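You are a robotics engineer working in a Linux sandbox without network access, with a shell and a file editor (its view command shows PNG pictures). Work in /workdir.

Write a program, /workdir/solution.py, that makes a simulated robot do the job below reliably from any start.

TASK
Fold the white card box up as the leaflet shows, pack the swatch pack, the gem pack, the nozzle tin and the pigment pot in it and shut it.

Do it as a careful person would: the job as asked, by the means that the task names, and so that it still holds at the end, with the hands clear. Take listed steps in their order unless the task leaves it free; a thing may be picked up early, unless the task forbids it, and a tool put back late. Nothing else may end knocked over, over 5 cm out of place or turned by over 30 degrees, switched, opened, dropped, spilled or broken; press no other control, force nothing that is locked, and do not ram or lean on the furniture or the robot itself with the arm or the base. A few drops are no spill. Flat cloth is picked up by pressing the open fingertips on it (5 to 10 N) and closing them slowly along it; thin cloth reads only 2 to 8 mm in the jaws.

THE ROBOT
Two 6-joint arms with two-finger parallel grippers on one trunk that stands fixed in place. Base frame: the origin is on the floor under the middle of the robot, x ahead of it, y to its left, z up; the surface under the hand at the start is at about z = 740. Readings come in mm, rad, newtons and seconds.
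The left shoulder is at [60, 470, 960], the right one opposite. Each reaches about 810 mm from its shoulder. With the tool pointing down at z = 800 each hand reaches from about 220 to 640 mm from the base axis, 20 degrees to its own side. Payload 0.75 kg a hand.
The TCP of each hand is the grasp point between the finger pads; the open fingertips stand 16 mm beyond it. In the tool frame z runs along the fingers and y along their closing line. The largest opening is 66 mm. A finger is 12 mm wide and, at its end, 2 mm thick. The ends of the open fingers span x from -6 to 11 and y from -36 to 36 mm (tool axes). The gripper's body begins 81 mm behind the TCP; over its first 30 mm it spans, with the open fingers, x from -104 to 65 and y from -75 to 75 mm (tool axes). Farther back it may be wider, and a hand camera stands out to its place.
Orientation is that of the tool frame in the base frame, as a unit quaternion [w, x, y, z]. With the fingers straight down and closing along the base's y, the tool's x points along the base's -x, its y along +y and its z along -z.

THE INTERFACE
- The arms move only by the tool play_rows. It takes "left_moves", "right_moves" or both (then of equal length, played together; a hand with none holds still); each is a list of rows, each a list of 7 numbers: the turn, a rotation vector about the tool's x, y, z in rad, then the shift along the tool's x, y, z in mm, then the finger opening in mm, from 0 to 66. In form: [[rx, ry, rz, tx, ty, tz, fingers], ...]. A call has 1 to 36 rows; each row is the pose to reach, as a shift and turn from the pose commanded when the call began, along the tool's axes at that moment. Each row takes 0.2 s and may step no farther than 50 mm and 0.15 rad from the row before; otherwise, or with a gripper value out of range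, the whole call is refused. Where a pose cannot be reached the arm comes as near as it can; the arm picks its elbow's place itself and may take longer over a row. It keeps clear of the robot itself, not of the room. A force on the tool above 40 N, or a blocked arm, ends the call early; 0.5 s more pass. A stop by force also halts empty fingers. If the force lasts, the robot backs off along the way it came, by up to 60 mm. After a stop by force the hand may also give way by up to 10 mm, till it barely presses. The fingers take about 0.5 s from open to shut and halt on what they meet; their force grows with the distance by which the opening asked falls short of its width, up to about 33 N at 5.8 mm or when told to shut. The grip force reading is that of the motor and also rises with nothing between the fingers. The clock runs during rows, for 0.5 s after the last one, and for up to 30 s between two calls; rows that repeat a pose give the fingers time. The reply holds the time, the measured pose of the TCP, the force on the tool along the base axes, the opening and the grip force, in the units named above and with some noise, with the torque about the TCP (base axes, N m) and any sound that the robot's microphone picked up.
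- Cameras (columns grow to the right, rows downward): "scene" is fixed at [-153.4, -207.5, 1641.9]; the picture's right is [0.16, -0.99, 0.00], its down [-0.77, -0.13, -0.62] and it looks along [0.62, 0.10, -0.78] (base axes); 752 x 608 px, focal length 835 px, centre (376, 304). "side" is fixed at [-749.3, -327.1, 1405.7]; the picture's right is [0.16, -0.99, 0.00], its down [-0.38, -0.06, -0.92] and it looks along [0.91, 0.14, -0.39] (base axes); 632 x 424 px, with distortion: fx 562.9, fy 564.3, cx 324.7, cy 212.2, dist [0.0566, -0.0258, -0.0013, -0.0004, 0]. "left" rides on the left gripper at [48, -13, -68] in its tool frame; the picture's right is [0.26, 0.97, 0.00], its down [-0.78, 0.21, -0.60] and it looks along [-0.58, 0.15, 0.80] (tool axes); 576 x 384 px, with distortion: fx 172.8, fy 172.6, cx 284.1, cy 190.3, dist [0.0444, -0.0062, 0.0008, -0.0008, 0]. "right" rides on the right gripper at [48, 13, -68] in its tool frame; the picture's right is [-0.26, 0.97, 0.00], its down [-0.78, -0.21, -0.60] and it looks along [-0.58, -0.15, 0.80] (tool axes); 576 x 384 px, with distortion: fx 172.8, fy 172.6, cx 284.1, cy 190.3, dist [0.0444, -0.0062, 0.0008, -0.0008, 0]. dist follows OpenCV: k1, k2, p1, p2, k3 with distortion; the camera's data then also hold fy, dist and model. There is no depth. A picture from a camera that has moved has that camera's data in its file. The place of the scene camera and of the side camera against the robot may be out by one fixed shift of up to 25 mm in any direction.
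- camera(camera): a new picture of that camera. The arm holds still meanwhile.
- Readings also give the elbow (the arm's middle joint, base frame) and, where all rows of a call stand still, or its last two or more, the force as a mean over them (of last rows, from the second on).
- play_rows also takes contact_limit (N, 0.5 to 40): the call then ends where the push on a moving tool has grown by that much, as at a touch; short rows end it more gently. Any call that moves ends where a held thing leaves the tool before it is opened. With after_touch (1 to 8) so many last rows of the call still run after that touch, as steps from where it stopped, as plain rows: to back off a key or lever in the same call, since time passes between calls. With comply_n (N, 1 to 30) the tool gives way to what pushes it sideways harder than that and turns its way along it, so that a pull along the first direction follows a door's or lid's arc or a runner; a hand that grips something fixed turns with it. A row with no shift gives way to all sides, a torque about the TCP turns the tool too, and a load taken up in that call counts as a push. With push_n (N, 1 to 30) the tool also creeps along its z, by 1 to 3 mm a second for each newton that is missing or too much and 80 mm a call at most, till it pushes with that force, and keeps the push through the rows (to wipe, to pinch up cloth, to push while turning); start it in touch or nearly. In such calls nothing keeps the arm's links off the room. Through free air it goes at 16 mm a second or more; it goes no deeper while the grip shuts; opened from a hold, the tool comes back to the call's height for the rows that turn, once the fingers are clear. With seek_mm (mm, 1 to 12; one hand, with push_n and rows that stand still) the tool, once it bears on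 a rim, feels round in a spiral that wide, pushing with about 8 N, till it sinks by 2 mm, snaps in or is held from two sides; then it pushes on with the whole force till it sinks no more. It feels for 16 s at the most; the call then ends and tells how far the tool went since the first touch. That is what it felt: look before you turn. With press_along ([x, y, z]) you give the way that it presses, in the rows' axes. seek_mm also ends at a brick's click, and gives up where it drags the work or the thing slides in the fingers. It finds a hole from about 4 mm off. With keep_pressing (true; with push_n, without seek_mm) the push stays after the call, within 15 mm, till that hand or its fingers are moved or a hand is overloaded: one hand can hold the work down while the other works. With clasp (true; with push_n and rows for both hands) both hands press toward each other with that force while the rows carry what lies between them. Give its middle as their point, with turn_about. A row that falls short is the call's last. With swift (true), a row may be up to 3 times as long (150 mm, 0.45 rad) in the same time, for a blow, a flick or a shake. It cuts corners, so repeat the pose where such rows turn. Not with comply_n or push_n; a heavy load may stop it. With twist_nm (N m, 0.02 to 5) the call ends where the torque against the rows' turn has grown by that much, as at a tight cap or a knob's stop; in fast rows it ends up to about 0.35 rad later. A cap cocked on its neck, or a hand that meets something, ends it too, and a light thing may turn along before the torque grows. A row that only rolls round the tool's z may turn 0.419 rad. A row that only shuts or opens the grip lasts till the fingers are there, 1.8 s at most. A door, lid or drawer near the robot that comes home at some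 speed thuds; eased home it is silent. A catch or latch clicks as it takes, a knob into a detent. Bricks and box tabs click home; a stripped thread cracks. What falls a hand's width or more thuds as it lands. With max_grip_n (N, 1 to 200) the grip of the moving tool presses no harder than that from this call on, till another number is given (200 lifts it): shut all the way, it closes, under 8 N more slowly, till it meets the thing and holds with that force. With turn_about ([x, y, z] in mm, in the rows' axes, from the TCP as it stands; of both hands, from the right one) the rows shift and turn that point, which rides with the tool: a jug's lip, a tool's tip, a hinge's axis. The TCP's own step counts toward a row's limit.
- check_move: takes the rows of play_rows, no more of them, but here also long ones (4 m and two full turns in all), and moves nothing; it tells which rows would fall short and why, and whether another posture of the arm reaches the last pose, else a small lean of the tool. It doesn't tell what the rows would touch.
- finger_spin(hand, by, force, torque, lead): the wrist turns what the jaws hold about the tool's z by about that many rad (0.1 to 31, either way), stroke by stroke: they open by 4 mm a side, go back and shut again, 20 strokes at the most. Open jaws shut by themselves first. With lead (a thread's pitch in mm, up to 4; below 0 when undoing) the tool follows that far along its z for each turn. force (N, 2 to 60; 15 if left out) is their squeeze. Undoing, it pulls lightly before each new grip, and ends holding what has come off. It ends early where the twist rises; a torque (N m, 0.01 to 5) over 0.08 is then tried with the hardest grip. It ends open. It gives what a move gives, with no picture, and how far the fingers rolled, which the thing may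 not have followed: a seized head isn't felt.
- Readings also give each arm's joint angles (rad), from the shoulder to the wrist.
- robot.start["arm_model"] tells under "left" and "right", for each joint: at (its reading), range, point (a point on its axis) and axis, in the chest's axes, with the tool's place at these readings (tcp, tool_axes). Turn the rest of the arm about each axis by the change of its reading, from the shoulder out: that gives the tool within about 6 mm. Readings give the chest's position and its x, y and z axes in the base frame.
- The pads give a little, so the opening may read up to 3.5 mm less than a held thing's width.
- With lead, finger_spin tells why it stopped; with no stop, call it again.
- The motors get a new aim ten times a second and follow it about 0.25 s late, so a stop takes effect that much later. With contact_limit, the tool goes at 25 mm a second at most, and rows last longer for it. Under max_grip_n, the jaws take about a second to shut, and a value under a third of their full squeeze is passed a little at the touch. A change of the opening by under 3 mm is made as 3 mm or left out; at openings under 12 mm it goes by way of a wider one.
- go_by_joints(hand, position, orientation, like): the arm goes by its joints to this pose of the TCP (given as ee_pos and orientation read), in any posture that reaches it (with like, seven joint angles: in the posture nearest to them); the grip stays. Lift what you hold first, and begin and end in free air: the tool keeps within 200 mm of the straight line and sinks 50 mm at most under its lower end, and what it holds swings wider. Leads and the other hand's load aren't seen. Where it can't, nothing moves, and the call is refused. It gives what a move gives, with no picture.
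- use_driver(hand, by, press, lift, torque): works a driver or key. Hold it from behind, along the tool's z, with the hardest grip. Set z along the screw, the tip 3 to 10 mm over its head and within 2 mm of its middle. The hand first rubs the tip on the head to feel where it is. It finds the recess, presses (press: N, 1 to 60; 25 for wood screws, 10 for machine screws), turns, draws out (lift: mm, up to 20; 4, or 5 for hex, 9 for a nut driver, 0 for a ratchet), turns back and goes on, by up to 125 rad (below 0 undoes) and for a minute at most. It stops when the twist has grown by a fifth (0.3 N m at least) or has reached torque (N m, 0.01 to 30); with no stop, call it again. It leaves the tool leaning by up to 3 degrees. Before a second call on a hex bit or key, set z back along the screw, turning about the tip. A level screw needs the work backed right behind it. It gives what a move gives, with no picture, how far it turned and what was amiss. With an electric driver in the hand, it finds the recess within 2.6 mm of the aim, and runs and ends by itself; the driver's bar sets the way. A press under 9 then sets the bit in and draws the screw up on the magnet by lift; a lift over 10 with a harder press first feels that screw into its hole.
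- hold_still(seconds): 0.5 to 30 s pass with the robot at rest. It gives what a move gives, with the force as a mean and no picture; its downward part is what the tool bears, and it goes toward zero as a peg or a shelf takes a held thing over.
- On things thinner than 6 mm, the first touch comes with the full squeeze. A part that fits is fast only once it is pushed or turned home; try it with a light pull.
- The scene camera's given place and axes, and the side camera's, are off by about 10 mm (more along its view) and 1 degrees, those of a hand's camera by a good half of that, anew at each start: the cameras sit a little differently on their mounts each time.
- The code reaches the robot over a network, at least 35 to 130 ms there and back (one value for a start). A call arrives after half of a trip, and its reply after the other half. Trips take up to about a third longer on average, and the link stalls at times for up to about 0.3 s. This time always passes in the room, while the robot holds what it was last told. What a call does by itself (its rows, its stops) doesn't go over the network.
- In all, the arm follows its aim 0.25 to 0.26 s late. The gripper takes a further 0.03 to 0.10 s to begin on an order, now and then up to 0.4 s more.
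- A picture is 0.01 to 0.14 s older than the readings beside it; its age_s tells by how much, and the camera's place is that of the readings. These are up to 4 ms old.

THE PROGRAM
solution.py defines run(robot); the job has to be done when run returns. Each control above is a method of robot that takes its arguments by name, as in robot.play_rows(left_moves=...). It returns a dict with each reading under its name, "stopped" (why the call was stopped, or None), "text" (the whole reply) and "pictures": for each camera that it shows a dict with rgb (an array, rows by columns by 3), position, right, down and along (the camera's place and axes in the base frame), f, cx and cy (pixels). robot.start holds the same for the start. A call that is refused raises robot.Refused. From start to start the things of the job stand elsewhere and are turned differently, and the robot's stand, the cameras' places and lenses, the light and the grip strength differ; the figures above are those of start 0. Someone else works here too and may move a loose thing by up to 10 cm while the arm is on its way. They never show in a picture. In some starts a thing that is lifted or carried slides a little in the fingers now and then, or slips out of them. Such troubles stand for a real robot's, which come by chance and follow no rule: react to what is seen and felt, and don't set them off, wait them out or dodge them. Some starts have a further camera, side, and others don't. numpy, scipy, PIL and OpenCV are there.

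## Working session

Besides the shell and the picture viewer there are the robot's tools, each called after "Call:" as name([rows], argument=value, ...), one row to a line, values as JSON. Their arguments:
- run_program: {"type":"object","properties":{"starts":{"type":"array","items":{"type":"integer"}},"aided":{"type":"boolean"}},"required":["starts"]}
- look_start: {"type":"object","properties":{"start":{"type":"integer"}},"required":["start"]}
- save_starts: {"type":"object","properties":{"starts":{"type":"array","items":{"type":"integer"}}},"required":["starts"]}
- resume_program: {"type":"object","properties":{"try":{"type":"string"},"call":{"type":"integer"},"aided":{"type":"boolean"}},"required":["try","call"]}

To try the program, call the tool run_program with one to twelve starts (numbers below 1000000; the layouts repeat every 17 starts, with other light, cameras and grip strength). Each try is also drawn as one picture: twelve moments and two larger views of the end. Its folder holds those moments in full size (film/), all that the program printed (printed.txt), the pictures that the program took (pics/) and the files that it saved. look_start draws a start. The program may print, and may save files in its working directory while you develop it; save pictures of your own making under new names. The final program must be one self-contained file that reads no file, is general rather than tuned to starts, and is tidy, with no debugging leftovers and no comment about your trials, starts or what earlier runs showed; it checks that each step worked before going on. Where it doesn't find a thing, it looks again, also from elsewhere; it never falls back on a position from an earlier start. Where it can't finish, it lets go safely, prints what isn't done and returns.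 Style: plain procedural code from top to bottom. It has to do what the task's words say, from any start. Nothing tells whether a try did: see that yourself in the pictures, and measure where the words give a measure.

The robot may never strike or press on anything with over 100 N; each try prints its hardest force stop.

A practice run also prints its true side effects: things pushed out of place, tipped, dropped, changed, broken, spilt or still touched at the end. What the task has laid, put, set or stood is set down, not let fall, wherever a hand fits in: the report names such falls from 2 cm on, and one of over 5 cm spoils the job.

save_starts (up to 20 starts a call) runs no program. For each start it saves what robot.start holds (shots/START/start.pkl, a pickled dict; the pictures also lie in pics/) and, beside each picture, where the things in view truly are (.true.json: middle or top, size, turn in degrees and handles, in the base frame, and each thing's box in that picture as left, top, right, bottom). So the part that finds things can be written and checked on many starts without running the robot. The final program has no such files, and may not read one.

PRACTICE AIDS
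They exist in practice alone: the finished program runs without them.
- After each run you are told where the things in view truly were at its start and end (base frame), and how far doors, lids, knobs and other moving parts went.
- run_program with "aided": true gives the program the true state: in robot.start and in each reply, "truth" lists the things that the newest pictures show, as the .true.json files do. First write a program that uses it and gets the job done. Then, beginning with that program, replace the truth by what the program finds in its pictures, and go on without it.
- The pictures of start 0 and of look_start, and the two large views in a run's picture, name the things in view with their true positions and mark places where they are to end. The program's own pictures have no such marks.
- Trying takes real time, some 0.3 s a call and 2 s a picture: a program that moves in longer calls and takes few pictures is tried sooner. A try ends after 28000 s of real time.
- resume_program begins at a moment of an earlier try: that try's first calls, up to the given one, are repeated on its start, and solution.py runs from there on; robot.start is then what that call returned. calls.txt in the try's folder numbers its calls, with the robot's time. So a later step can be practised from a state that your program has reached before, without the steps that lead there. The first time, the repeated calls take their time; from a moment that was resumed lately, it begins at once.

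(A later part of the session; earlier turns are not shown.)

```bash
cd /workdir && wc -l src/*.py && cat mk.sh
```

```text
    97 src/box.py
   185 src/ctl.py
   101 src/dev.py
     1 src/expA.py
     5 src/expB.py
   141 src/find.py
   378 src/fold.py
    95 src/job.py
   155 src/kin.py
   110 src/look.py
   248 src/plan.py
   129 src/see.py
   338 src/task.py
   101 src/vis.py
  2084 total
#!/bin/bash
cd /workdir; cat src/{kin,ctl,box,vis,see,find,plan,look,task,fold,job}.py ${1:+src/dev.py} $1 > solution.py; python3 -m py_compile solution.py
```

```bash
cd /workdir && cat src/task.py
```

```text
# ---------------------------------------------------------------- coming down on things

def arrive(o, hover=8.0):
    """Come down from the first pose of an option to just over its second, and correct the sag there."""
    move(o.hand, shift(hover * UP) @ o.T[1], 12)
    settle(o.hand)


def press(o, force):
    """Set the fingertips down on the box."""
    travel(o.hand, o.T[0], o.width[0])
    check_box(o.hand)
    arrive(o)
    move(o.hand, shift(-UP) @ o.T[1], 2.5)
    lean(o.hand, -force * UP)


def lift_off(h, rise=70.0):
    S.arm[h].push = np.zeros(3)
    move(h, shift(6 * UP) @ aimed(h), 3)
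    move(h, shift((rise - 6) * UP) @ aimed(h), 16)


def let_go():
    """Stop pushing, ease the jaws and lift whichever hand is low."""
    S.held = None
    for h, a in S.arm.items():
        a.push, a.bias, a.aim, a.adrift = np.zeros(3), np.zeros(6), a.q, True
        low = S.B[2, 3] + 110 - where(h)[2, 3]
        if low > 0:
            try:
                set_grip(h, min(S.reading[h + '_grip_width'] + 10, 66))
                lift_off(h, low + 10)
            except (Trouble, S.robot.Refused) as trouble:
                print('While letting go:', trouble)


# ---------------------------------------------------------------- carrying the items

SLOTS = {'swatch pack': (-28, 32), 'gem pack': (-32, -32), 'nozzle tin': (29, -32), 'pigment pot': (35, 32)}
ITEM_GRIP = 9


def is_round(name):
    return np.ptp(ITEMS[name][:, 0]) < np.ptp(ITEMS[name][:, 1]) + 1


def plan_grasps(name):
    """Ways to take an item across its width."""
    width, options = np.ptp(ITEMS[name][:, 1]), []
    for h, yaw, tilt in product(SIDE, range(0, 360, 20 if is_round(name) else 180), (0, 10, -10, 20, -20, 30, -30, 40, -40)):
        R = rz(np.radians(yaw + 90)) @ stance(tilt, 0, 1)
        T = S.items[name] @ pose(R, 12.5 * UP - R @ [TIP[0], 0, 8])
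        options += [option(h, [shift(85 * UP) @ T, T], min(width + gap, 66), abs(tilt) / 60 + 6 / gap, tilt=abs(tilt)) for gap in (26, 12)]
    return ranked(options, np.concatenate([raised_dots(), room_dots(name)]))


def plan_carry(name, goals):
    """How to take an item and set it down at one of the goals, each a pose and a cost."""
    width, at, grasps, options = np.ptp(ITEMS[name][:, 1]), S.items[name], plan_grasps(name), []
    for g in [g for kind in product(SIDE, range(0, 41, 10)) for g in [g for g in grasps if (g.hand, g.tilt) == kind][:3]]:
        for goal, cost in goals:
            T, rise = goal @ inv(at) @ g.T[1], 72 if goal[2, 3] > S.B[2, 3] + 1 else 40
            options.append(option(g.hand, [shift(rise * UP) @ T, T], width + 11, g.score + cost, grasp=g, goal=goal))
    return best(options, np.concatenate([raised_dots(), room_dots(name)]), 'carry the ' + name, lambda o: approachable(o) and approachable(o.grasp))


def hover_over(name, plan):
    """Hold a hand over an item and look at it, till it is seen where it was expected; gives the plan for it as it lies."""
    for _ in range(4):
        o, before = plan(), S.items[name]
        park(OTHER[o.hand])
        travel(o.hand, o.grasp.T[0], 66)
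        found = find_item(name, [take(o.hand)])
        if not found:
            seek_item(name)
            found = [S.items[name]]
        off = place_of(before)[2] - place_of(found[0])[2]
        S.items[name] = found[0] @ pose(rz(off if is_round(name) else np.pi * np.round(off / np.pi)), [0, 0, 0])
        if np.linalg.norm((S.items[name] - before)[:3, 3]) < 15:
            o = plan()
            park(OTHER[o.hand])
            travel(o.hand, o.grasp.T[0], o.grasp.width[0])
            return o
    raise Trouble('the %s does not show from close by' % name)


def plan_draw(name):
    """How to draw an item over the table, with the fingertips on its top, to where it lies nearer and freer."""
    at, options = S.items[name], []
    others, size = cKDTree(np.concatenate([box_dots(), room_dots(name)])[:, :2]), ITEMS[name].max(0)
    spots = apply(inv(S.B) @ at, [size * [x, 0, 1] for x in ([0] if is_round(name) else [0, -0.55, 0.55])])
    presses = ranked(holds(spots, [0], at[:3, 3], (8, 23, 38, 44, 49, 54)), np.concatenate([raised_dots(), room_dots(name)]))
    for step in np.pad(COMPASS, ((0, 0), (0, 1))) * 100:
        P = np.array([apply(shift(step * f) @ at, ITEMS[name]) for f in np.linspace(0, 1, 7)])
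        room = np.minimum(others.query(P[..., :2])[0], on_table(P)).min(1)
        if room.min() > min(room[0], 10) - 2:
            for o in presses[:30]:
                cost = o.cost + np.linalg.norm(at[:3, 3] + step - shoulder(o.hand)) / 40 + 3 * np.exp(-room[-1] / 20)
                steeper = turn(0.4 * np.cross(o.T[1][:3, 2], -UP)) @ o.T[1][:3, :3]
                end = pose(steeper, apply(o.T[1], TIP) + step - steeper @ TIP)
                options.append(option(o.hand, [*o.T, end], 0, cost, grasp=o, goal=shift(step) @ at))
    return best(options, np.concatenate([raised_dots(), room_dots(name)]), 'reach the ' + name)


def draw_item(name):
    o = hover_over(name, lambda: plan_draw(name))
    arrive(o)
    move(o.hand, shift(-UP) @ o.T[1], 2.5)
    lean(o.hand, -4 * UP)
    move(o.hand, shift(-UP) @ o.T[2], 6)
    S.items[name] = o.goal
    lift_off(o.hand)


def carry_item(name, goals):
    """Pick an item up and set it down at one of the goals; one that the jaws cannot get at is first drawn out."""
    if not plan_grasps(name):
        draw_item(name)
    o = hover_over(name, lambda: plan_carry(name, goals()))
    h, grasp, width = o.hand, o.grasp, np.ptp(ITEMS[name][:, 1])
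    arrive(grasp, 24)
    move(h, grasp.T[1], 5)
    set_grip(h, 0, ITEM_GRIP)
    if not width - 8 < S.reading[h + '_grip_width'] < width + 4:
        raise Trouble('the %s is not in the jaws' % name)
    S.held, S.in_hand = name, inv(where(h)) @ S.items[name]
    S.in_hand[1, 3] = 0
    over, down = shift(o.goal[:3, 3] - apply(o.T[1], S.in_hand[:3, 3])) @ o.T
    try:
        lift_off(h, over[2, 3] - down[2, 3])
        travel(h, over)
        if o.goal[2, 3] > S.B[2, 3] + 1:
            check_box(h)
        arrive(option(h, [over, down], 0), 26)
        if S.reading[h + '_grip_width'] < width - 8:
            raise Trouble('the %s has slipped' % name)
        move(h, shift(-2 * UP) @ down, 4)
    except Trouble:
        if S.reading[h + '_grip_width'] > width - 8:
            put_back(h, grasp)
        raise
    S.held, S.items[name] = None, o.goal
    set_grip(h, o.width[0])
    lift_off(h, over[2, 3] - down[2, 3])


def put_back(h, grasp):
    lift_off(h, max(grasp.T[0][2, 3] - aimed(h)[2, 3], 10))
    travel(h, grasp.T[0])
    move(h, grasp.T[1], 6)


def free_places(name, keep_off, nearer=0.0):
    """Poses on the bare table for an item, clear of the points given and of all other things."""
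    spots = GRID[::3, ::3].reshape(-1, 3) * [1, 1, 0] + S.B[2, 3] * UP
    room = [cKDTree(P[:, :2]).query(spots[:, :2])[0] - spare for P, spare in ((keep_off, 25), (room_dots(name), 0), (S.leaflet, 30))]
    room = np.min(room + [on_table(spots) + 15, spots[:, 0] - PLATFORM_X - 30], 0) - ITEMS[name][:, 0].max() - 22
    goals, trip = [], np.linalg.norm(spots - S.items[name][:3, 3], axis=1) / 500 + np.maximum(np.abs(spots[:, 1]) - 500, 0) / 150
    for h in SIDE:
        far = np.linalg.norm((spots - shoulder(h))[:, :2], axis=1)
        cost = np.maximum(far - 520 + nearer, 0) / 70 + np.maximum(far - 620, 0) / 25 + trip + np.exp(-room / 20)
        for k in [k for k in np.argsort(cost) if room[k] > 0 and 300 < far[k] < 720][:25]:
            home = np.arctan2(*(spots[k] - shoulder(h))[1::-1])
            goals += [(box_pose([*spots[k, :2], home + a, spots[k, 2]]), cost[k]) for a in np.radians(np.arange(0, 360, 45 if is_round(name) else 90))]
    return goals


def clear_way(places, margin, later=()):
    """Set aside the items that lie where the box is to stand or to pass, if may be also clear of where it is to go later."""
    soon, ever = [np.concatenate([apply(box_pose(x) @ inv(S.B), box_dots()) for x in row]) for row in (places, [*places, *later])]
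    tree = cKDTree(soon[:, :2])
    for name in [n for n in ITEMS if n not in S.packed]:
        def goals():
            return free_places(name, ever) + [(T, cost + 2) for T, cost in free_places(name, soon) * bool(later)]
        persist(lambda: tree.query(apply(S.items[name], ITEMS[name])[:, :2])[0].min() > margin,
                lambda: carry_item(name, goals), None, 'the %s lies in the way' % name)


def in_box(name):
    """Whether an item lies on the floor of the box, clear of where the wings and the flap come down."""
    P = apply(inv(S.B) @ S.items[name], ITEMS[name])
    return bool(-72 < P[:, 0].min() and P[:, 0].max() < 64 and np.abs(P[:, 1]).max() < 78)


def pack(name):
    """Put an item into its place in the box, by way of a handier place where one grip will not do."""
    def slot():
        u, v = SLOTS[name]
        behind = [apply(inv(S.B) @ S.items[n], ITEMS[n])[:, 0].max() for n in S.packed if SLOTS[n][1] == v]
        half = ITEMS[name][:, 0].max()
        u = min(max([u] + [end + half + 6 for end in behind]), 56.5 - half)
        return [(S.B @ pose(rz(np.radians(a)), [u, v, CARD]), 0.0) for a in range(0, 360, 20 if is_round(name) else 180)]
    if not plan_grasps(name):
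        return draw_item(name)
    try:
        plan_carry(name, slot())
    except Trouble:
        return carry_item(name, lambda: free_places(name, box_dots(), 100))
    carry_item(name, slot)
    found = find_item(name, look(), CARD) or find_item(name, look(least=2), CARD)
    if found:
        S.items[name] = found[0]
    if in_box(name):
        S.packed.add(name)


# ---------------------------------------------------------------- sliding the box

HANDY = np.array([402.0, 5.0, np.radians(92)])
BASE_SPOTS = [(u, v, CARD) for u in (-35, -10, 15, 35) for v in (-44, -22, 0, 22, 44)]


def toward(goal):
    step = np.r_[goal[:3], S.B[2, 3]] - place_of(S.B)
    step[2] = (step[2] + np.pi) % (2 * np.pi) - np.pi
    return step


def standing_room(places):
    """For poses of the box, how far it keeps from the leaflet and the walls, and how far its base lies within the table."""
    own, T = apply(inv(S.B), box_dots()[::2]), np.array([box_pose(x) for x in places])
    P = carry(T, own)
    walls = -(P @ S.walls[:, :3].T + S.walls[:, 3]).max((1, 2), initial=-99)
    return np.minimum(cKDTree(S.leaflet).query(P)[0].min(1), walls), on_table(carry(T, prism(SQUARE * [55, 80], 0))).min(1)


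def standing_places():
    """Poses in which the box stands free between the arms, the handiest first."""
    places = np.array([[*HANDY + [x, y, np.radians(a)], S.B[2, 3]] for x, y, a in product(range(-70, 41, 10), range(-105, 61, 15), range(-36, 37, 6))])
    clear, borne = standing_room(places)
    cost = (((places[:, :3] - HANDY) / [20, 35, 0.25]) ** 2).sum(1) + 8 * np.exp(-clear / 25) + 3 * np.exp(-borne / 12)
    return [places[k] for k in np.argsort(cost) if clear[k] > 20 and borne[k] > 0]


def plan_slide(goal):
    """The hands' paths for the next leg toward a pose, and the poses on the way: one hand shifts the box, two also turn it."""
    now, step = place_of(S.B), toward(goal)
    inside = [(73, 0, 56.5)] if S.packed else [(35, 0, CARD), (0, 0, CARD), (20, 40, CARD), (20, -40, CARD)] + [(105, 0, CARD)] * bool(S.ang['front wall'] < 3)
    on_lid = [(u, v, CARD) for u in (-215, -170) for v in (-30, 0, 30)] * bool(S.ang['back wall'] < 6)
    shares = [(1, 1), (0.5, 0.5)] * bool(abs(step[2]) > 0.04) + [(0.6, 0), (0.3, 0)] * bool(abs(step[2]) > 0.04 and np.hypot(*step[:2]) > 30)
    for along, round_ in shares + [(1, 0)] * bool(np.hypot(*step[:2]) > 6) + [(0, 0.5)] * bool(abs(step[2]) > 0.1):
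        places = [now + step * [along, along, round_, 0] * f for f in np.linspace(0, 1, 6)]
        clear, borne = standing_room(places)
        if clear.min() < min(clear[0], 14) - 3 or borne.min() < min(borne[0], 0) - 25:
            continue
        moves = [box_pose(x) @ inv(S.B) for x in places]
        dots, found = [np.concatenate([apply(D, raised_dots()), S.leaflet]) for D in moves[:1] + moves], []
        for spots in [inside] + [on_lid] * bool(round_):
            options = [option(o.hand, [o.T[0]] + [D @ o.T[1] for D in moves], 0, o.cost - abs(apply(inv(S.B), o.T[1, :3, 3])[0]) / 200 * round_)
                       for o in holds(spots, [0])]
            found.append(ranked(options, dots))
        if all(found) and not round_:
            return found[0][:1], places
        pairs = [(a.score + b.score + 1.5 * strain(arm_gaps(h, a.T[1:], a.width[1:], b.T[1:], b.width[1:]).diagonal().min(keepdims=True) - 15), a, b)
                 for h in SIDE for a in [o for o in found[0] if o.hand == h][:12] for b in [o for o in found[-1] if o.hand != h][:12]]
        score, *pair = min(pairs, key=lambda p: p[0], default=[99])
        if score < 50:
            return pair, places
    raise Trouble('no way fits to slide the box')


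def slide_leg(goal):
    """Press the fingertips on the box and slide it toward a pose."""
    hands, places = plan_slide(goal)
    clear_way(places, 30, [places[-1] + (toward(goal) - toward(places[-1])) * f for f in np.linspace(0.2, 1, 5)])
    if len(hands) == 1:
        park(OTHER[hands[0].hand])
    else:
        park(hands[1].hand)
    for o in hands:
        press(o, 8)
    start = {o.hand: where(o.hand)[:3, 3] - aimed(o.hand)[:3, 3] for o in hands}
    rows = int(max(np.linalg.norm(o.T[2, :3, 3] - o.T[1, :3, 3]) for o in hands) / 6) + 1
    play({o.hand: [joints_for(o.hand, shift(-UP) @ A @ dpose(dlog(inv(A) @ T) * (k + 1) / rows))
                   for A, T in zip(o.T[1:], o.T[2:]) for k in range(rows)] for o in hands})
    play({h: [joints_for(h, shift((miss - where(h)[:3, 3] + aimed(h)[:3, 3]) * [1, 1, 0]) @ aimed(h))] for h, miss in start.items()}, ramp=3)
    moved = box_pose(places[-1]) @ inv(S.B)
    S.items.update({name: moved @ S.items[name] for name in S.packed})
    S.B = moved @ S.B
    for o in hands:
        lift_off(o.hand)


def slide(goal, near=7.0):
    persist(lambda: np.hypot(*toward(goal)[:2]) < near and abs(toward(goal)[2]) < 0.05, lambda: slide_leg(goal), {}, 'the box does not slide into place', 8)


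def feasible(plan, place):
    """Whether a step could be planned with the box at a pose, with some room to spare."""
    kept = S.B, S.items
    S.B, S.items, S.slack = box_pose(place), {}, 5.0
    try:
        return bool(plan())
    except Trouble:
        return False
    finally:
        (S.B, S.items), S.slack = kept, 0.0


def fitted(plan):
    """Plan a step, first sliding the box to where the arms can do it if need be."""
    clear_way([place_of(S.B)], 25)
    try:
        return plan()
    except Trouble:
        places = standing_places()
    for _ in range(30):
        if places and feasible(plan, places[0]):
            slide(places[0])
            clear_way([place_of(S.B)], 45)
            break
        places = [x for x in places if np.linalg.norm((x - places[0])[:3] / [14, 20, 0.13]) > 1]
    return plan()


def attempt(action):
    """Whether an action ran to its end; if not, the hands let go."""
    try:
        action()
        S.trusted = False
        return True
    except (Trouble, S.robot.Refused) as trouble:
        print('Trying again:', trouble)
        let_go()
        return False


def persist(done, action, ranges, failure, tries=5, shapes=({},)):
    """Repeat an action, and unless it worked and `ranges` is None a look at the box, till it is done."""
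    for _ in range(tries):
        if done():
            return
        if not attempt(action) or ranges is not None:
            look(ranges, shapes, least=min(len(shapes), 2))
    if not done():
        raise Stuck(failure)
```

```bash
cd /workdir && cat src/plan.py src/ctl.py
```

```text
# ---------------------------------------------------------------- choosing postures that fit

BODY = np.array([[[-24, -76, -96], [26, 76, -71]], [[-138, -25, -133], [15, 25, -93]], [[20, -29, -88], [64, 29, -54]], [[-28, -28, -232], [28, 28, -96]]], float)
PARK = np.array([0.35, -0.35, 1.85, 0.0, 1.55, 0.35])
PLATFORM_X, PLATFORM_Z = 186.0, 862.0
BODY_DOTS = np.concatenate([block_dots(lo, hi) for lo, hi in BODY])
FINGER_DOTS = np.array([[x0 + (x1 - x0) * f, 2 + 26 * f, 16 - 70 * f] for x0, x1 in ((-1.4, -26), (8.5, 26)) for f in (0.25, 0.5, 0.75, 1)])


def carry(T, P):
    """Points P of the frames T (..., 4, 4) in the base frame."""
    return P @ np.swapaxes(T[..., :3, :3], -1, -2) + T[..., None, :3, 3]


def hand_dots(T, width):
    fingers = FINGER_DOTS + np.multiply.outer(np.broadcast_to(width, T.shape[:-2]), [[0, 0.5, 0]])
    return np.concatenate([carry(T, BODY_DOTS), carry(T, fingers), carry(T, fingers * [1, -1, 1])], -2)


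def gaps(T, width, dots):
    """For each tool pose, how near the points come to the hand's body and to its fingers."""
    if dots.size == 0 or T.size == 0:
        return np.full((2,) + T.shape[:-2], 99.0)
    x, y, z = np.moveaxis((dots - T[..., None, :3, 3]).astype(np.float32) @ T[..., :3, :3].astype(np.float32), -1, 0)
    y = np.abs(y)
    body = np.min([np.maximum(np.maximum(np.abs(x - (a[0] + b[0]) / 2) - (b[0] - a[0]) / 2, y - b[1]),
                              np.abs(z - (a[2] + b[2]) / 2) - (b[2] - a[2]) / 2).min(-1) for a, b in BODY.tolist()], 0)
    y, up = y - np.asarray(width, np.float32)[..., None] / 2, np.minimum(16 - z, 68)
    finger = np.max([z - 16, -72 - z, 0.08 * up - y, 0.93 * (y - 2 - 0.39 * up), 0.95 * (x - 8.5 - 0.26 * up), 0.95 * (-1.4 - 0.36 * up - x)], 0)
    return np.array([body, finger.min(-1)])


def reach(h, T):
    """Joint angles for many tool poses, and for each how many mm it has to spare."""
    s = SIDE[h]
    w = T[..., :3, 3] - HAND * T[..., :3, 2] - shoulder(h)
    far = np.linalg.norm(w, axis=-1)
    e = np.arccos(np.clip((far ** 2 - UPPER ** 2 - FORE ** 2) / (2 * UPPER * FORE), -1, 1))
    a = np.arccos(w[..., 2] / far) - np.arctan2(FORE * np.sin(e), UPPER + FORE * np.cos(e))
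    yaw = np.arctan2(w[..., 1], w[..., 0])
    F = Rot.from_euler('ZY', np.stack([yaw, a + e], -1).reshape(-1, 2)).as_matrix().reshape(w.shape + (3,))
    M = np.swapaxes(F, -1, -2) @ T[..., :3, :3]
    q = np.stack([s * yaw, a - BEND, e + BEND, s * np.arctan2(M[..., 1, 2], M[..., 0, 2]), np.arccos(np.clip(M[..., 2, 2], -1, 1)),
                  s * np.arctan2(M[..., 2, 1], -M[..., 2, 0])], -1) - S.arm[h].off
    room = np.min([597 - far, 200 * (Q_HI[1] - 0.01 - q[..., 1]), 150 * (q[..., 4] - 0.2),
                   150 * np.minimum(Q_HI - q, q - Q_LO)[..., 2:].min(-1)], 0)
    return q, room


def forearm_dots(h, T):
    """Points along the forearm, from the wrist back, for tool poses T."""
    wrist = T[..., :3, 3] - HAND * T[..., :3, 2]
    w = wrist - shoulder(h)
    half = np.linalg.norm(w, axis=-1, keepdims=True) / 2
    elbow = shoulder(h) + w / 2 + unit(UP - unit(w) * unit(w)[..., 2:]) * np.sqrt(np.maximum(303 ** 2 - half ** 2, 0))
    return wrist[..., None, :] + (elbow - wrist)[..., None, :] * np.linspace(0, 0.6, 6)[:, None]


def arm_gaps(h, T, width, others, widths):
    """How much room is left between one arm at each of the poses T and the other arm at each of its poses."""
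    own, far = hand_dots(T, width), forearm_dots(OTHER[h], others)
    hands = gaps(others[:, None], widths[:, None], own).min(0) - 10
    return np.min([hands, gaps(others[:, None], widths[:, None], forearm_dots(h, T))[0] - 58, gaps(T, width, far[:, None])[0] - 58], 0)


def room_dots(without=None):
    """Points on the things that no hand may touch."""
    return np.concatenate([S.leaflet] + [apply(T, ITEMS[name]) for name, T in S.items.items() if name != without])


def fixed_gap(P):
    """How far sets of points keep from the robot's platform and from the walls."""
    walls = -(P @ S.walls[:, :3].T + S.walls[:, 3]).max(-1, initial=-99)
    return np.minimum(np.maximum(P[..., 0] - PLATFORM_X, P[..., 2] - PLATFORM_Z), walls).min(-1)


def leaflet_gap(h, T):
    """How far the forearm keeps from the leaflet at tool poses T."""
    return np.minimum(cKDTree(S.leaflet).query(forearm_dots(h, T), distance_upper_bound=200)[0].min(-1), 200) - 55


def leeway(h, T, width, dots, touched=None):
    """The least margins (reach, table, platform, things) of paths T (count, steps, 4, 4); the fingers may meet `touched`."""
    q, room = reach(h, T)
    margins = np.full((len(T), 4), -99.0)
    margins[:, 0] = room.min(1) - S.slack - 500 * (np.abs(np.diff(q, axis=1, prepend=q[:, :1])).max((1, 2)) > 2)
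    ok = margins[:, 0] > 0
    if ok.any():
        P = hand_dots(T[ok], width[ok])
        margins[ok, 1] = P[..., :len(BODY_DOTS), 2].min((1, 2)) - S.B[2, 3] - 7
        margins[ok, 2] = np.minimum(fixed_gap(P), leaflet_gap(h, T[ok])).min(1) - S.slack
    ok = margins[:, :3].min(1) > 0
    margins[ok, 3] = 99
    for k in range(T.shape[1]):
        body, finger = gaps(T[ok, k], width[ok, k], dots[k] if isinstance(dots, list) else dots)
        margins[ok, 3] = np.min([margins[ok, 3], body - 4, 2 * finger], 0)
        if touched is not None:
            margins[ok, 3] = np.minimum(margins[ok, 3], gaps(T[ok, k], width[ok, k], touched[k])[0] - 2)
        ok &= margins[:, 3] > 0
    return margins


def strain(margins):
    """A cost that grows as margins run out."""
    return np.where(margins > 0, np.exp(-np.maximum(margins, 0) / 10), 50 - margins).sum(-1)


def stance(tilt, lean, flip):
    """Fingers down and closing along x, then tilted along y and leaned toward +x (degrees)."""
    return ry(np.radians(lean)) @ rx(np.radians(tilt)) @ np.array([[0, flip, 0], [flip, 0, 0], [0, 0, -1.0]])


def on_tip(R, point, across=0.0, down=-UP):
    """The tool pose with the lower corner of a fingertip (`across` along the tool's y) at a point."""
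    corner = TIP + [5 * np.clip(8 * (down @ R[:, 0]), -1, 1), across, 0]
    return pose(R, np.asarray(point, float) - R @ corner)


def option(h, poses, widths, cost=0.0, **more):
    return SimpleNamespace(hand=h, T=np.array(poses), width=np.broadcast_to(widths, len(poses)).astype(float), cost=cost, **more)


def ranked(options, dots, touched=None):
    """The options that fit, the roomiest first."""
    for h in SIDE:
        own = [o for o in options if o.hand == h]
        if own:
            margins = leeway(h, np.array([o.T for o in own]), np.array([o.width for o in own]), dots, touched)
            for o, m in zip(own, margins):
                o.margins, o.score = m, o.cost + strain(m)
    return sorted([o for o in options if o.score < 50], key=lambda o: o.score)


def best(options, dots, what, check=bool):
    found = next(filter(check, ranked(options, dots)[:25]), None)
    if not found:
        raise Trouble('no posture fits to ' + what)
    return found


def holds(spots, widths, near=None, tilts=(8, 18, 28, 38)):
    """Ways to press the fingertips down on spots of the box (its own frame)."""
    out = []
    for h in SIDE:
        home = apply(inv(S.B), shoulder(h)) - np.mean(spots, 0)
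        for way in np.arctan2(home[1], home[0]) + np.radians([-75, -50, -25, 0, 25, 50, 75]):
            for tilt, flip in product(tilts, (1, -1)):
                R = rz(way + np.pi / 2) @ stance(tilt, 0, flip)
                for T in [S.B @ on_tip(R, spot) for spot in spots]:
                    cost = tilt / 150 + (0 if near is None else np.linalg.norm((T[:3, 3] - near)[:2]) / 250)
                    out += [option(h, [shift(70 * UP) @ T, T], width, cost + 0.25 * k) for k, width in enumerate(widths)]
    return out


def best_pair(workers, holders, what, shy=0.0):
    """The best way to work with one hand while the other holds."""
    pick, least = None, 50
    for w in workers[:40]:
        others = [o for o in holders if o.hand != w.hand and o.score + w.score < least][:600]
        if others:
            gap = arm_gaps(w.hand, w.T, w.width, np.array([o.T[-1] for o in others]), np.array([o.width[-1] for o in others])).min(1)
            total = w.score + np.array([o.score for o in others]) + 1.5 * strain(gap[:, None]) + shy * np.exp(-gap / 20)
            if total.min() < least:
                pick, least = (w, others[total.argmin()]), total.min()
    if pick is None:
        raise Trouble('no two postures fit to ' + what)
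    return pick


def viewpoints(dots, tilts, shapes=({},)):
    """Tool poses from which a hand's camera sees these points past its fingers, the best first."""
    target, options = dots.mean(0), []
    for h in SIDE:
        home, lens = np.arctan2(*(shoulder(h) - target)[1::-1]), S.lens[h]
        for (way, tilt), roll in product([(0, 0)] + list(product((-70, -25, 25, 70), tilts)), range(0, 360, 30)):
            R = rz(home + np.radians(way + 90)) @ stance(tilt, 0, 1) @ rz(np.radians(roll))
            for far in (220, 280, 350, 440):
                T = pose(R, target - R @ (MOUNT[h][:3, 3] + far * unit([-0.15, 0, 1])))
                seen = np.nan_to_num(pixels(lens['open'], project(lens, T @ S.arm[h].mount, dots))).mean()
                options.append(option(h, [T], 66, 2.5 * (1 - seen) + far / 300 + tilt / 100))
    found = [o for o in ranked(options, np.concatenate([*map(raised_dots, shapes), room_dots()])) if min(o.margins[3] - 20, *o.margins[1:3]) > 20]
    for o in found:
        o.q, o.eye = reach(o.hand, o.T[0])[0], apply(o.T[0], MOUNT[o.hand][:3, 3])
    return found


def clearances(h, path, width):
    """The room along a joint path: from platform and walls, the leaflet, the other arm, the table, things, and of what is held."""
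    T, other = np.array([fk(h, q + S.arm[h].off) for q in path]), OTHER[h]
    dots, P, widths = np.concatenate([raised_dots(), room_dots(S.held)]), hand_dots(T, width), np.full(len(T), width)
    room = [fixed_gap(P) + 10, np.minimum(gaps(T, widths, S.leaflet).min(0) - 25, leaflet_gap(h, T)),
            arm_gaps(h, T, widths, aimed(other)[None], np.array([S.arm[other].grip]))[0] + 10,
            P[..., 2].min(1) - S.B[2, 3] - 25, gaps(T, widths, dots).min(0)]
    if S.held:
        room.append(cKDTree(dots).query(carry(T @ S.in_hand, ITEMS[S.held]))[0].min(1))
    return np.array(room)


def stopovers(h, q):
    """Postures above q, beside it and drawn back from it, through which a way may lead."""
    T = fk(h, q + S.arm[h].off)
    inward = unit((shoulder(h) - T[:3, 3]) * [1, 1, 0])
    steps = [z * UP + d * inward for z, d in product((25, 60, 120), (0, 40, 100, 170))] + [-d * T[:3, 2] for d in (50, 110)]
    steps += [z * UP + d * np.cross(UP, inward) for z, d in product((50, 150), (-70, 70))]
    stops, room = reach(h, np.array([shift(step) @ T for step in steps]))
    return list(stops[room > 0]) + [np.r_[q[0] + aside, PARK[1:5], roll] for aside, roll in ((0, q[0]), (0, q[5]), (0.3, q[5]), (-0.3, q[5]))]


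def route(h, ends, width):
    """The shortest way by joints between two postures that clears everything, and the room of each kind that it lacks."""
    need = np.minimum(clearances(h, ends, width).min(1, keepdims=True), 22) - 4
    stops = np.array(ends + stopovers(h, ends[0]) + stopovers(h, ends[1]) + [PARK])
    stops = stops[(clearances(h, stops, width) > need).all(0)]
    cost, lack = np.abs(stops[:, None] - stops) @ [3, 3, 2, 1, 1, 0.7] + 0.3, {}
    while True:
        onward, way = dijkstra(cost, indices=1, return_predecessors=True)[1], [0]
        while way[-1] != 1:
            way.append(onward[way[-1]])
        legs = list(zip(way, way[1:]))
        if all(leg in lack for leg in legs):
            return stops[way[1:]], np.max([lack[leg] for leg in legs], 0)
        for i, j in [leg for leg in legs if leg not in lack]:
            path = np.linspace(stops[i], stops[j], 3 + int(16 * np.abs(stops[i] - stops[j]).max()))
            lack[i, j] = lack[j, i] = np.maximum(need - clearances(h, path, width), 0).max(1)
            cost[[i, j], [j, i]] += 3 * lack[i, j].sum()


def approachable(o):
    """Whether a hand gets from its parking place to the first pose of an option, past the platform, the walls and the leaflet."""
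    return route(o.hand, [PARK, reach(o.hand, o.T[0])[0]], o.width[0])[1][:2].max() < 4


def travel(h, T, width=None):
    """Swing a hand through free air to a pose or to joint angles."""
    a = S.arm[h]
    resync(h)
    width = a.grip if width is None else width
    stops, lack = route(h, [a.aim, reach(h, T)[0] if T.ndim == 2 else T], width)
    if lack[:3].max() > 15:
        raise Trouble('no way is free for the %s hand' % h)
    swing({h: stops}, {h: width})
    resync(h)


def park(h):
    if np.abs(S.arm[h].aim - PARK).max() > 0.01:
        travel(h, PARK)

# ---------------------------------------------------------------- moving the arms

SAG = np.array([0, 3.5, 1.4, 17.0, 25.0, 0]) * 1e-3
BAND = np.array([3.5, 2.0, 4.0, 3.0, 3.5, 3.5]) * 1e-3
BAND_LOAD = np.array([0, 2.4, 1.3, 0, 0, 0]) * 1e-3
RUN_UP = np.array([8, 24, 12, 10, 10, 10]) * 1e-3
GIVE = np.array([4.0, 4.5, 2.5, 15.0, 10.0, 0]) * 1e-6
S = SimpleNamespace()


class Trouble(Exception):
    """A step that did not work."""


class Stuck(Exception):
    """A step that did not work however often it was tried."""


def begin(robot):
    """Set up what is known: the arms' state, and nothing yet of the room."""
    S.robot, S.reading, S.clicks, S.arm = robot, robot.start, 0, {}
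    for h in SIDE:
        q = read_q(robot.start, h)
        S.arm[h] = SimpleNamespace(q=q, aim=q, cmd=read_pose(robot.start, h), way=np.zeros(6), bias=np.zeros(6), off=np.zeros(6),
                                   push=np.zeros(3), grip=66.0, mount=MOUNT[h], adrift=True)
    S.B, S.ang, S.fast, S.trusted = shift(740 * UP), dict(FLAT), set(), False
    S.items, S.packed, S.held = {}, set(), None
    S.leaflet, S.walls, S.slack = np.zeros((0, 3)), np.zeros((0, 4)), 0.0


def note(r):
    S.reading = r
    S.clicks += str(r.get('heard')).count('click')
    for h, a in S.arm.items():
        a.q = read_q(r, h)
    return r


def wait(seconds):
    note(S.robot.hold_still(seconds=seconds))


def where(h):
    """The true pose of a tool."""
    return fk(h, S.arm[h].q + S.arm[h].off)


def aimed(h):
    """The true pose that a tool was last sent to."""
    return fk(h, S.arm[h].aim + S.arm[h].off)


def joints_for(h, T, near=None):
    a = S.arm[h]
    q = ik(h, T, (a.aim if near is None else near) + a.off)
    if q is None or (q - a.off < Q_LO).any() or (q - a.off > Q_HI).any():
        raise Trouble('the %s hand cannot reach %s' % (h, np.round(T[:3, 3])))
    return q - a.off


def order(h, q, way):
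    """The joint command that brings the soft, sticky arm to q when it comes from the given way."""
    g, push = gravity(h, q), jac(h, q)[:3].T @ S.arm[h].push
    return q - SAG * g + (BAND + BAND_LOAD * np.abs(g - push / 1000)) * way - S.arm[h].bias + GIVE * push


def anchor(h, q):
    """Go to q by joints, which makes the commanded pose known exactly."""
    a = S.arm[h]
    T = fk(h, order(h, q, np.zeros(6)))
    x, y, z, w = Rot.from_matrix(T[:3, :3]).as_quat()
    note(S.robot.go_by_joints(hand=h, position=T[:3, 3].tolist(), orientation=[w, x, y, z], like=np.insert(q, 2, 0).tolist()))
    a.cmd, a.aim, a.way, a.adrift = T, q, np.zeros(6), False


def miss(h):
    """How far the fingertips are from where they were sent."""
    return apply(where(h), TIP) - apply(aimed(h), TIP)


def resync(h):
    """In free air: anchor a hand whose commanded pose has been reset."""
    if S.arm[h].adrift or np.linalg.norm(miss(h)) > 12:
        with suppress(S.robot.Refused):
            anchor(h, S.arm[h].aim)


def play(paths, grips=None, ramp=1, **options):
    """Play joint paths {hand: [q, ...]} together, with openings {hand: mm or [mm, ...]}."""
    plans = {}
    for h, path in paths.items():
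        a = S.arm[h]
        grip = (grips or {}).get(h, a.grip)
        grip = list(grip) if np.ndim(grip) else [grip] * len(path)
        qs, plan = [a.aim] + list(path), []
        for i in range(1, len(qs)):
            ahead = qs[min(i + 1, len(qs) - 1)]
            a.way = np.clip(a.way + (qs[i] + ahead - 2 * qs[i - 1]) / 0.002, -1, 1)
            plan.append((fk(h, np.clip(order(h, qs[i], a.way), Q_LO, Q_HI)), float(grip[i - 1])))
        plans[h], a.aim, a.grip = plan, qs[-1], grip[-1]
    count = max(len(p) for p in plans.values())
    steps = [{h: p[min(i, len(p) - 1)] for h, p in plans.items()} for i in range(count)]
    while steps:
        steps = short_rows(steps, ramp)
        part, steps, ramp = steps[:36], steps[36:], 1
        rows = {h + '_moves': [dlog(inv(S.arm[h].cmd) @ s[h][0]).tolist() + [s[h][1]] for s in part] for h in part[0]}
        r = note(S.robot.play_rows(**rows, **options))
        fault = r['stopped'] or next((k + ' ' + r[k] for k in r if 'out of reach' in k), None)
        for h in part[0]:
            S.arm[h].cmd = part[-1][h][0]
        if r['stopped']:
            kept = {h: (a.cmd, a.grip) for h, a in S.arm.items()}
            for h, a in S.arm.items():
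                a.cmd, a.adrift = fk(h, a.q), True
            if 'held thing' in fault and not S.held:
                steps = [{**kept, **s} for s in part[int(re.search(r'row (\d+)', fault + ' row 36')[1]) - 1:] + steps] or [kept]
                continue
        if fault:
            for h in part[0]:
                S.arm[h].aim, S.arm[h].push, S.arm[h].adrift = S.arm[h].q, np.zeros(3), True
            raise Trouble(fault)


def short_rows(steps, ramp):
    """Cut steps {hand: (pose, opening)} into rows that the robot takes, the first into `ramp` at least."""
    rows, last = [], {h: a.cmd for h, a in S.arm.items()}
    for step in steps:
        moves = {h: dlog(inv(last[h]) @ T) for h, (T, _) in step.items()}
        n = int(max(max(np.linalg.norm(d[:3]) / 0.14, np.linalg.norm(d[3:]) / 47) for d in moves.values())) + (1 if rows else ramp)
        rows += [{h: (last[h] @ dpose(d * (k + 1) / n), step[h][1]) for h, d in moves.items()} for k in range(n)]
        last = {h: T for h, (T, _) in step.items()}
    return rows


def move(h, poses, step=20.0, widths=None, **options):
    """Take the fingertips straight from pose to pose, `step` mm a row, with an opening for each pose."""
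    poses = [poses] if np.ndim(poses) == 2 else poses
    path, grips, q, A, before = [], [], S.arm[h].aim, aimed(h), S.arm[h].grip
    for T, width in zip(poses, np.broadcast_to(before if widths is None else widths, len(poses))):
        a, b, w = apply(A, TIP), apply(T, TIP), turn_of(A[:3, :3].T @ T[:3, :3])
        n = int(max(np.linalg.norm(b - a) / step, np.linalg.norm(w) / min(0.12, step / 60))) + 1
        for f in np.arange(1, n + 1) / n:
            R = A[:3, :3] @ turn(w * f)
            q = joints_for(h, pose(R, a + (b - a) * f - R @ TIP), q)
            path.append(q)
            grips.append(before + (width - before) * f)
        A, before = T, width
    play({h: path}, {h: grips}, **options)


def set_grip(h, width, force=200):
    play({h: [S.arm[h].aim]}, {h: width}, max_grip_n=force)


def lean(h, force):
    """Make a hand that is in touch push with about this force (base frame, N), without sliding."""
    S.arm[h].push = np.asarray(force, float)
    play({h: [S.arm[h].aim]})


def settle(h, tol=1.5, tries=3):
    """In free air: back off a little and come again, allowing for the miss, till the fingertips are where they were sent."""
    a = S.arm[h]
    for _ in range(tries):
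        off = miss(h)
        if np.hypot(off[0], off[1]) < tol and abs(off[2]) < 3:
            return
        if np.linalg.norm(off) > 13:
            raise Trouble('something is in the way of the %s hand' % h)
        a.bias = a.bias + a.q - a.aim
        play({h: [a.aim - RUN_UP * np.where(a.way < 0, -1, 1)] * 2 + [a.aim] * 2})


def swing(goals, grips=None):
    """Move by joints to {hand: q}, or through {hand: [q, ...]}."""
    paths = {}
    for h, stops in goals.items():
        S.arm[h].bias = np.zeros(6)
        stops, paths[h] = [S.arm[h].aim] + list(np.atleast_2d(stops)), []
        for p, q in zip(stops, stops[1:]):
            v = jac(h, (p + q) / 2) @ (q - p)
            n = int(max(np.linalg.norm(v[:3]) / 36, np.linalg.norm(v[3:]) / 0.125, np.abs(q - p).max() / 0.15)) + 1
            paths[h] += [p + (q - p) * (i + 1) / n for i in range(n)]
    play(paths, grips)
```

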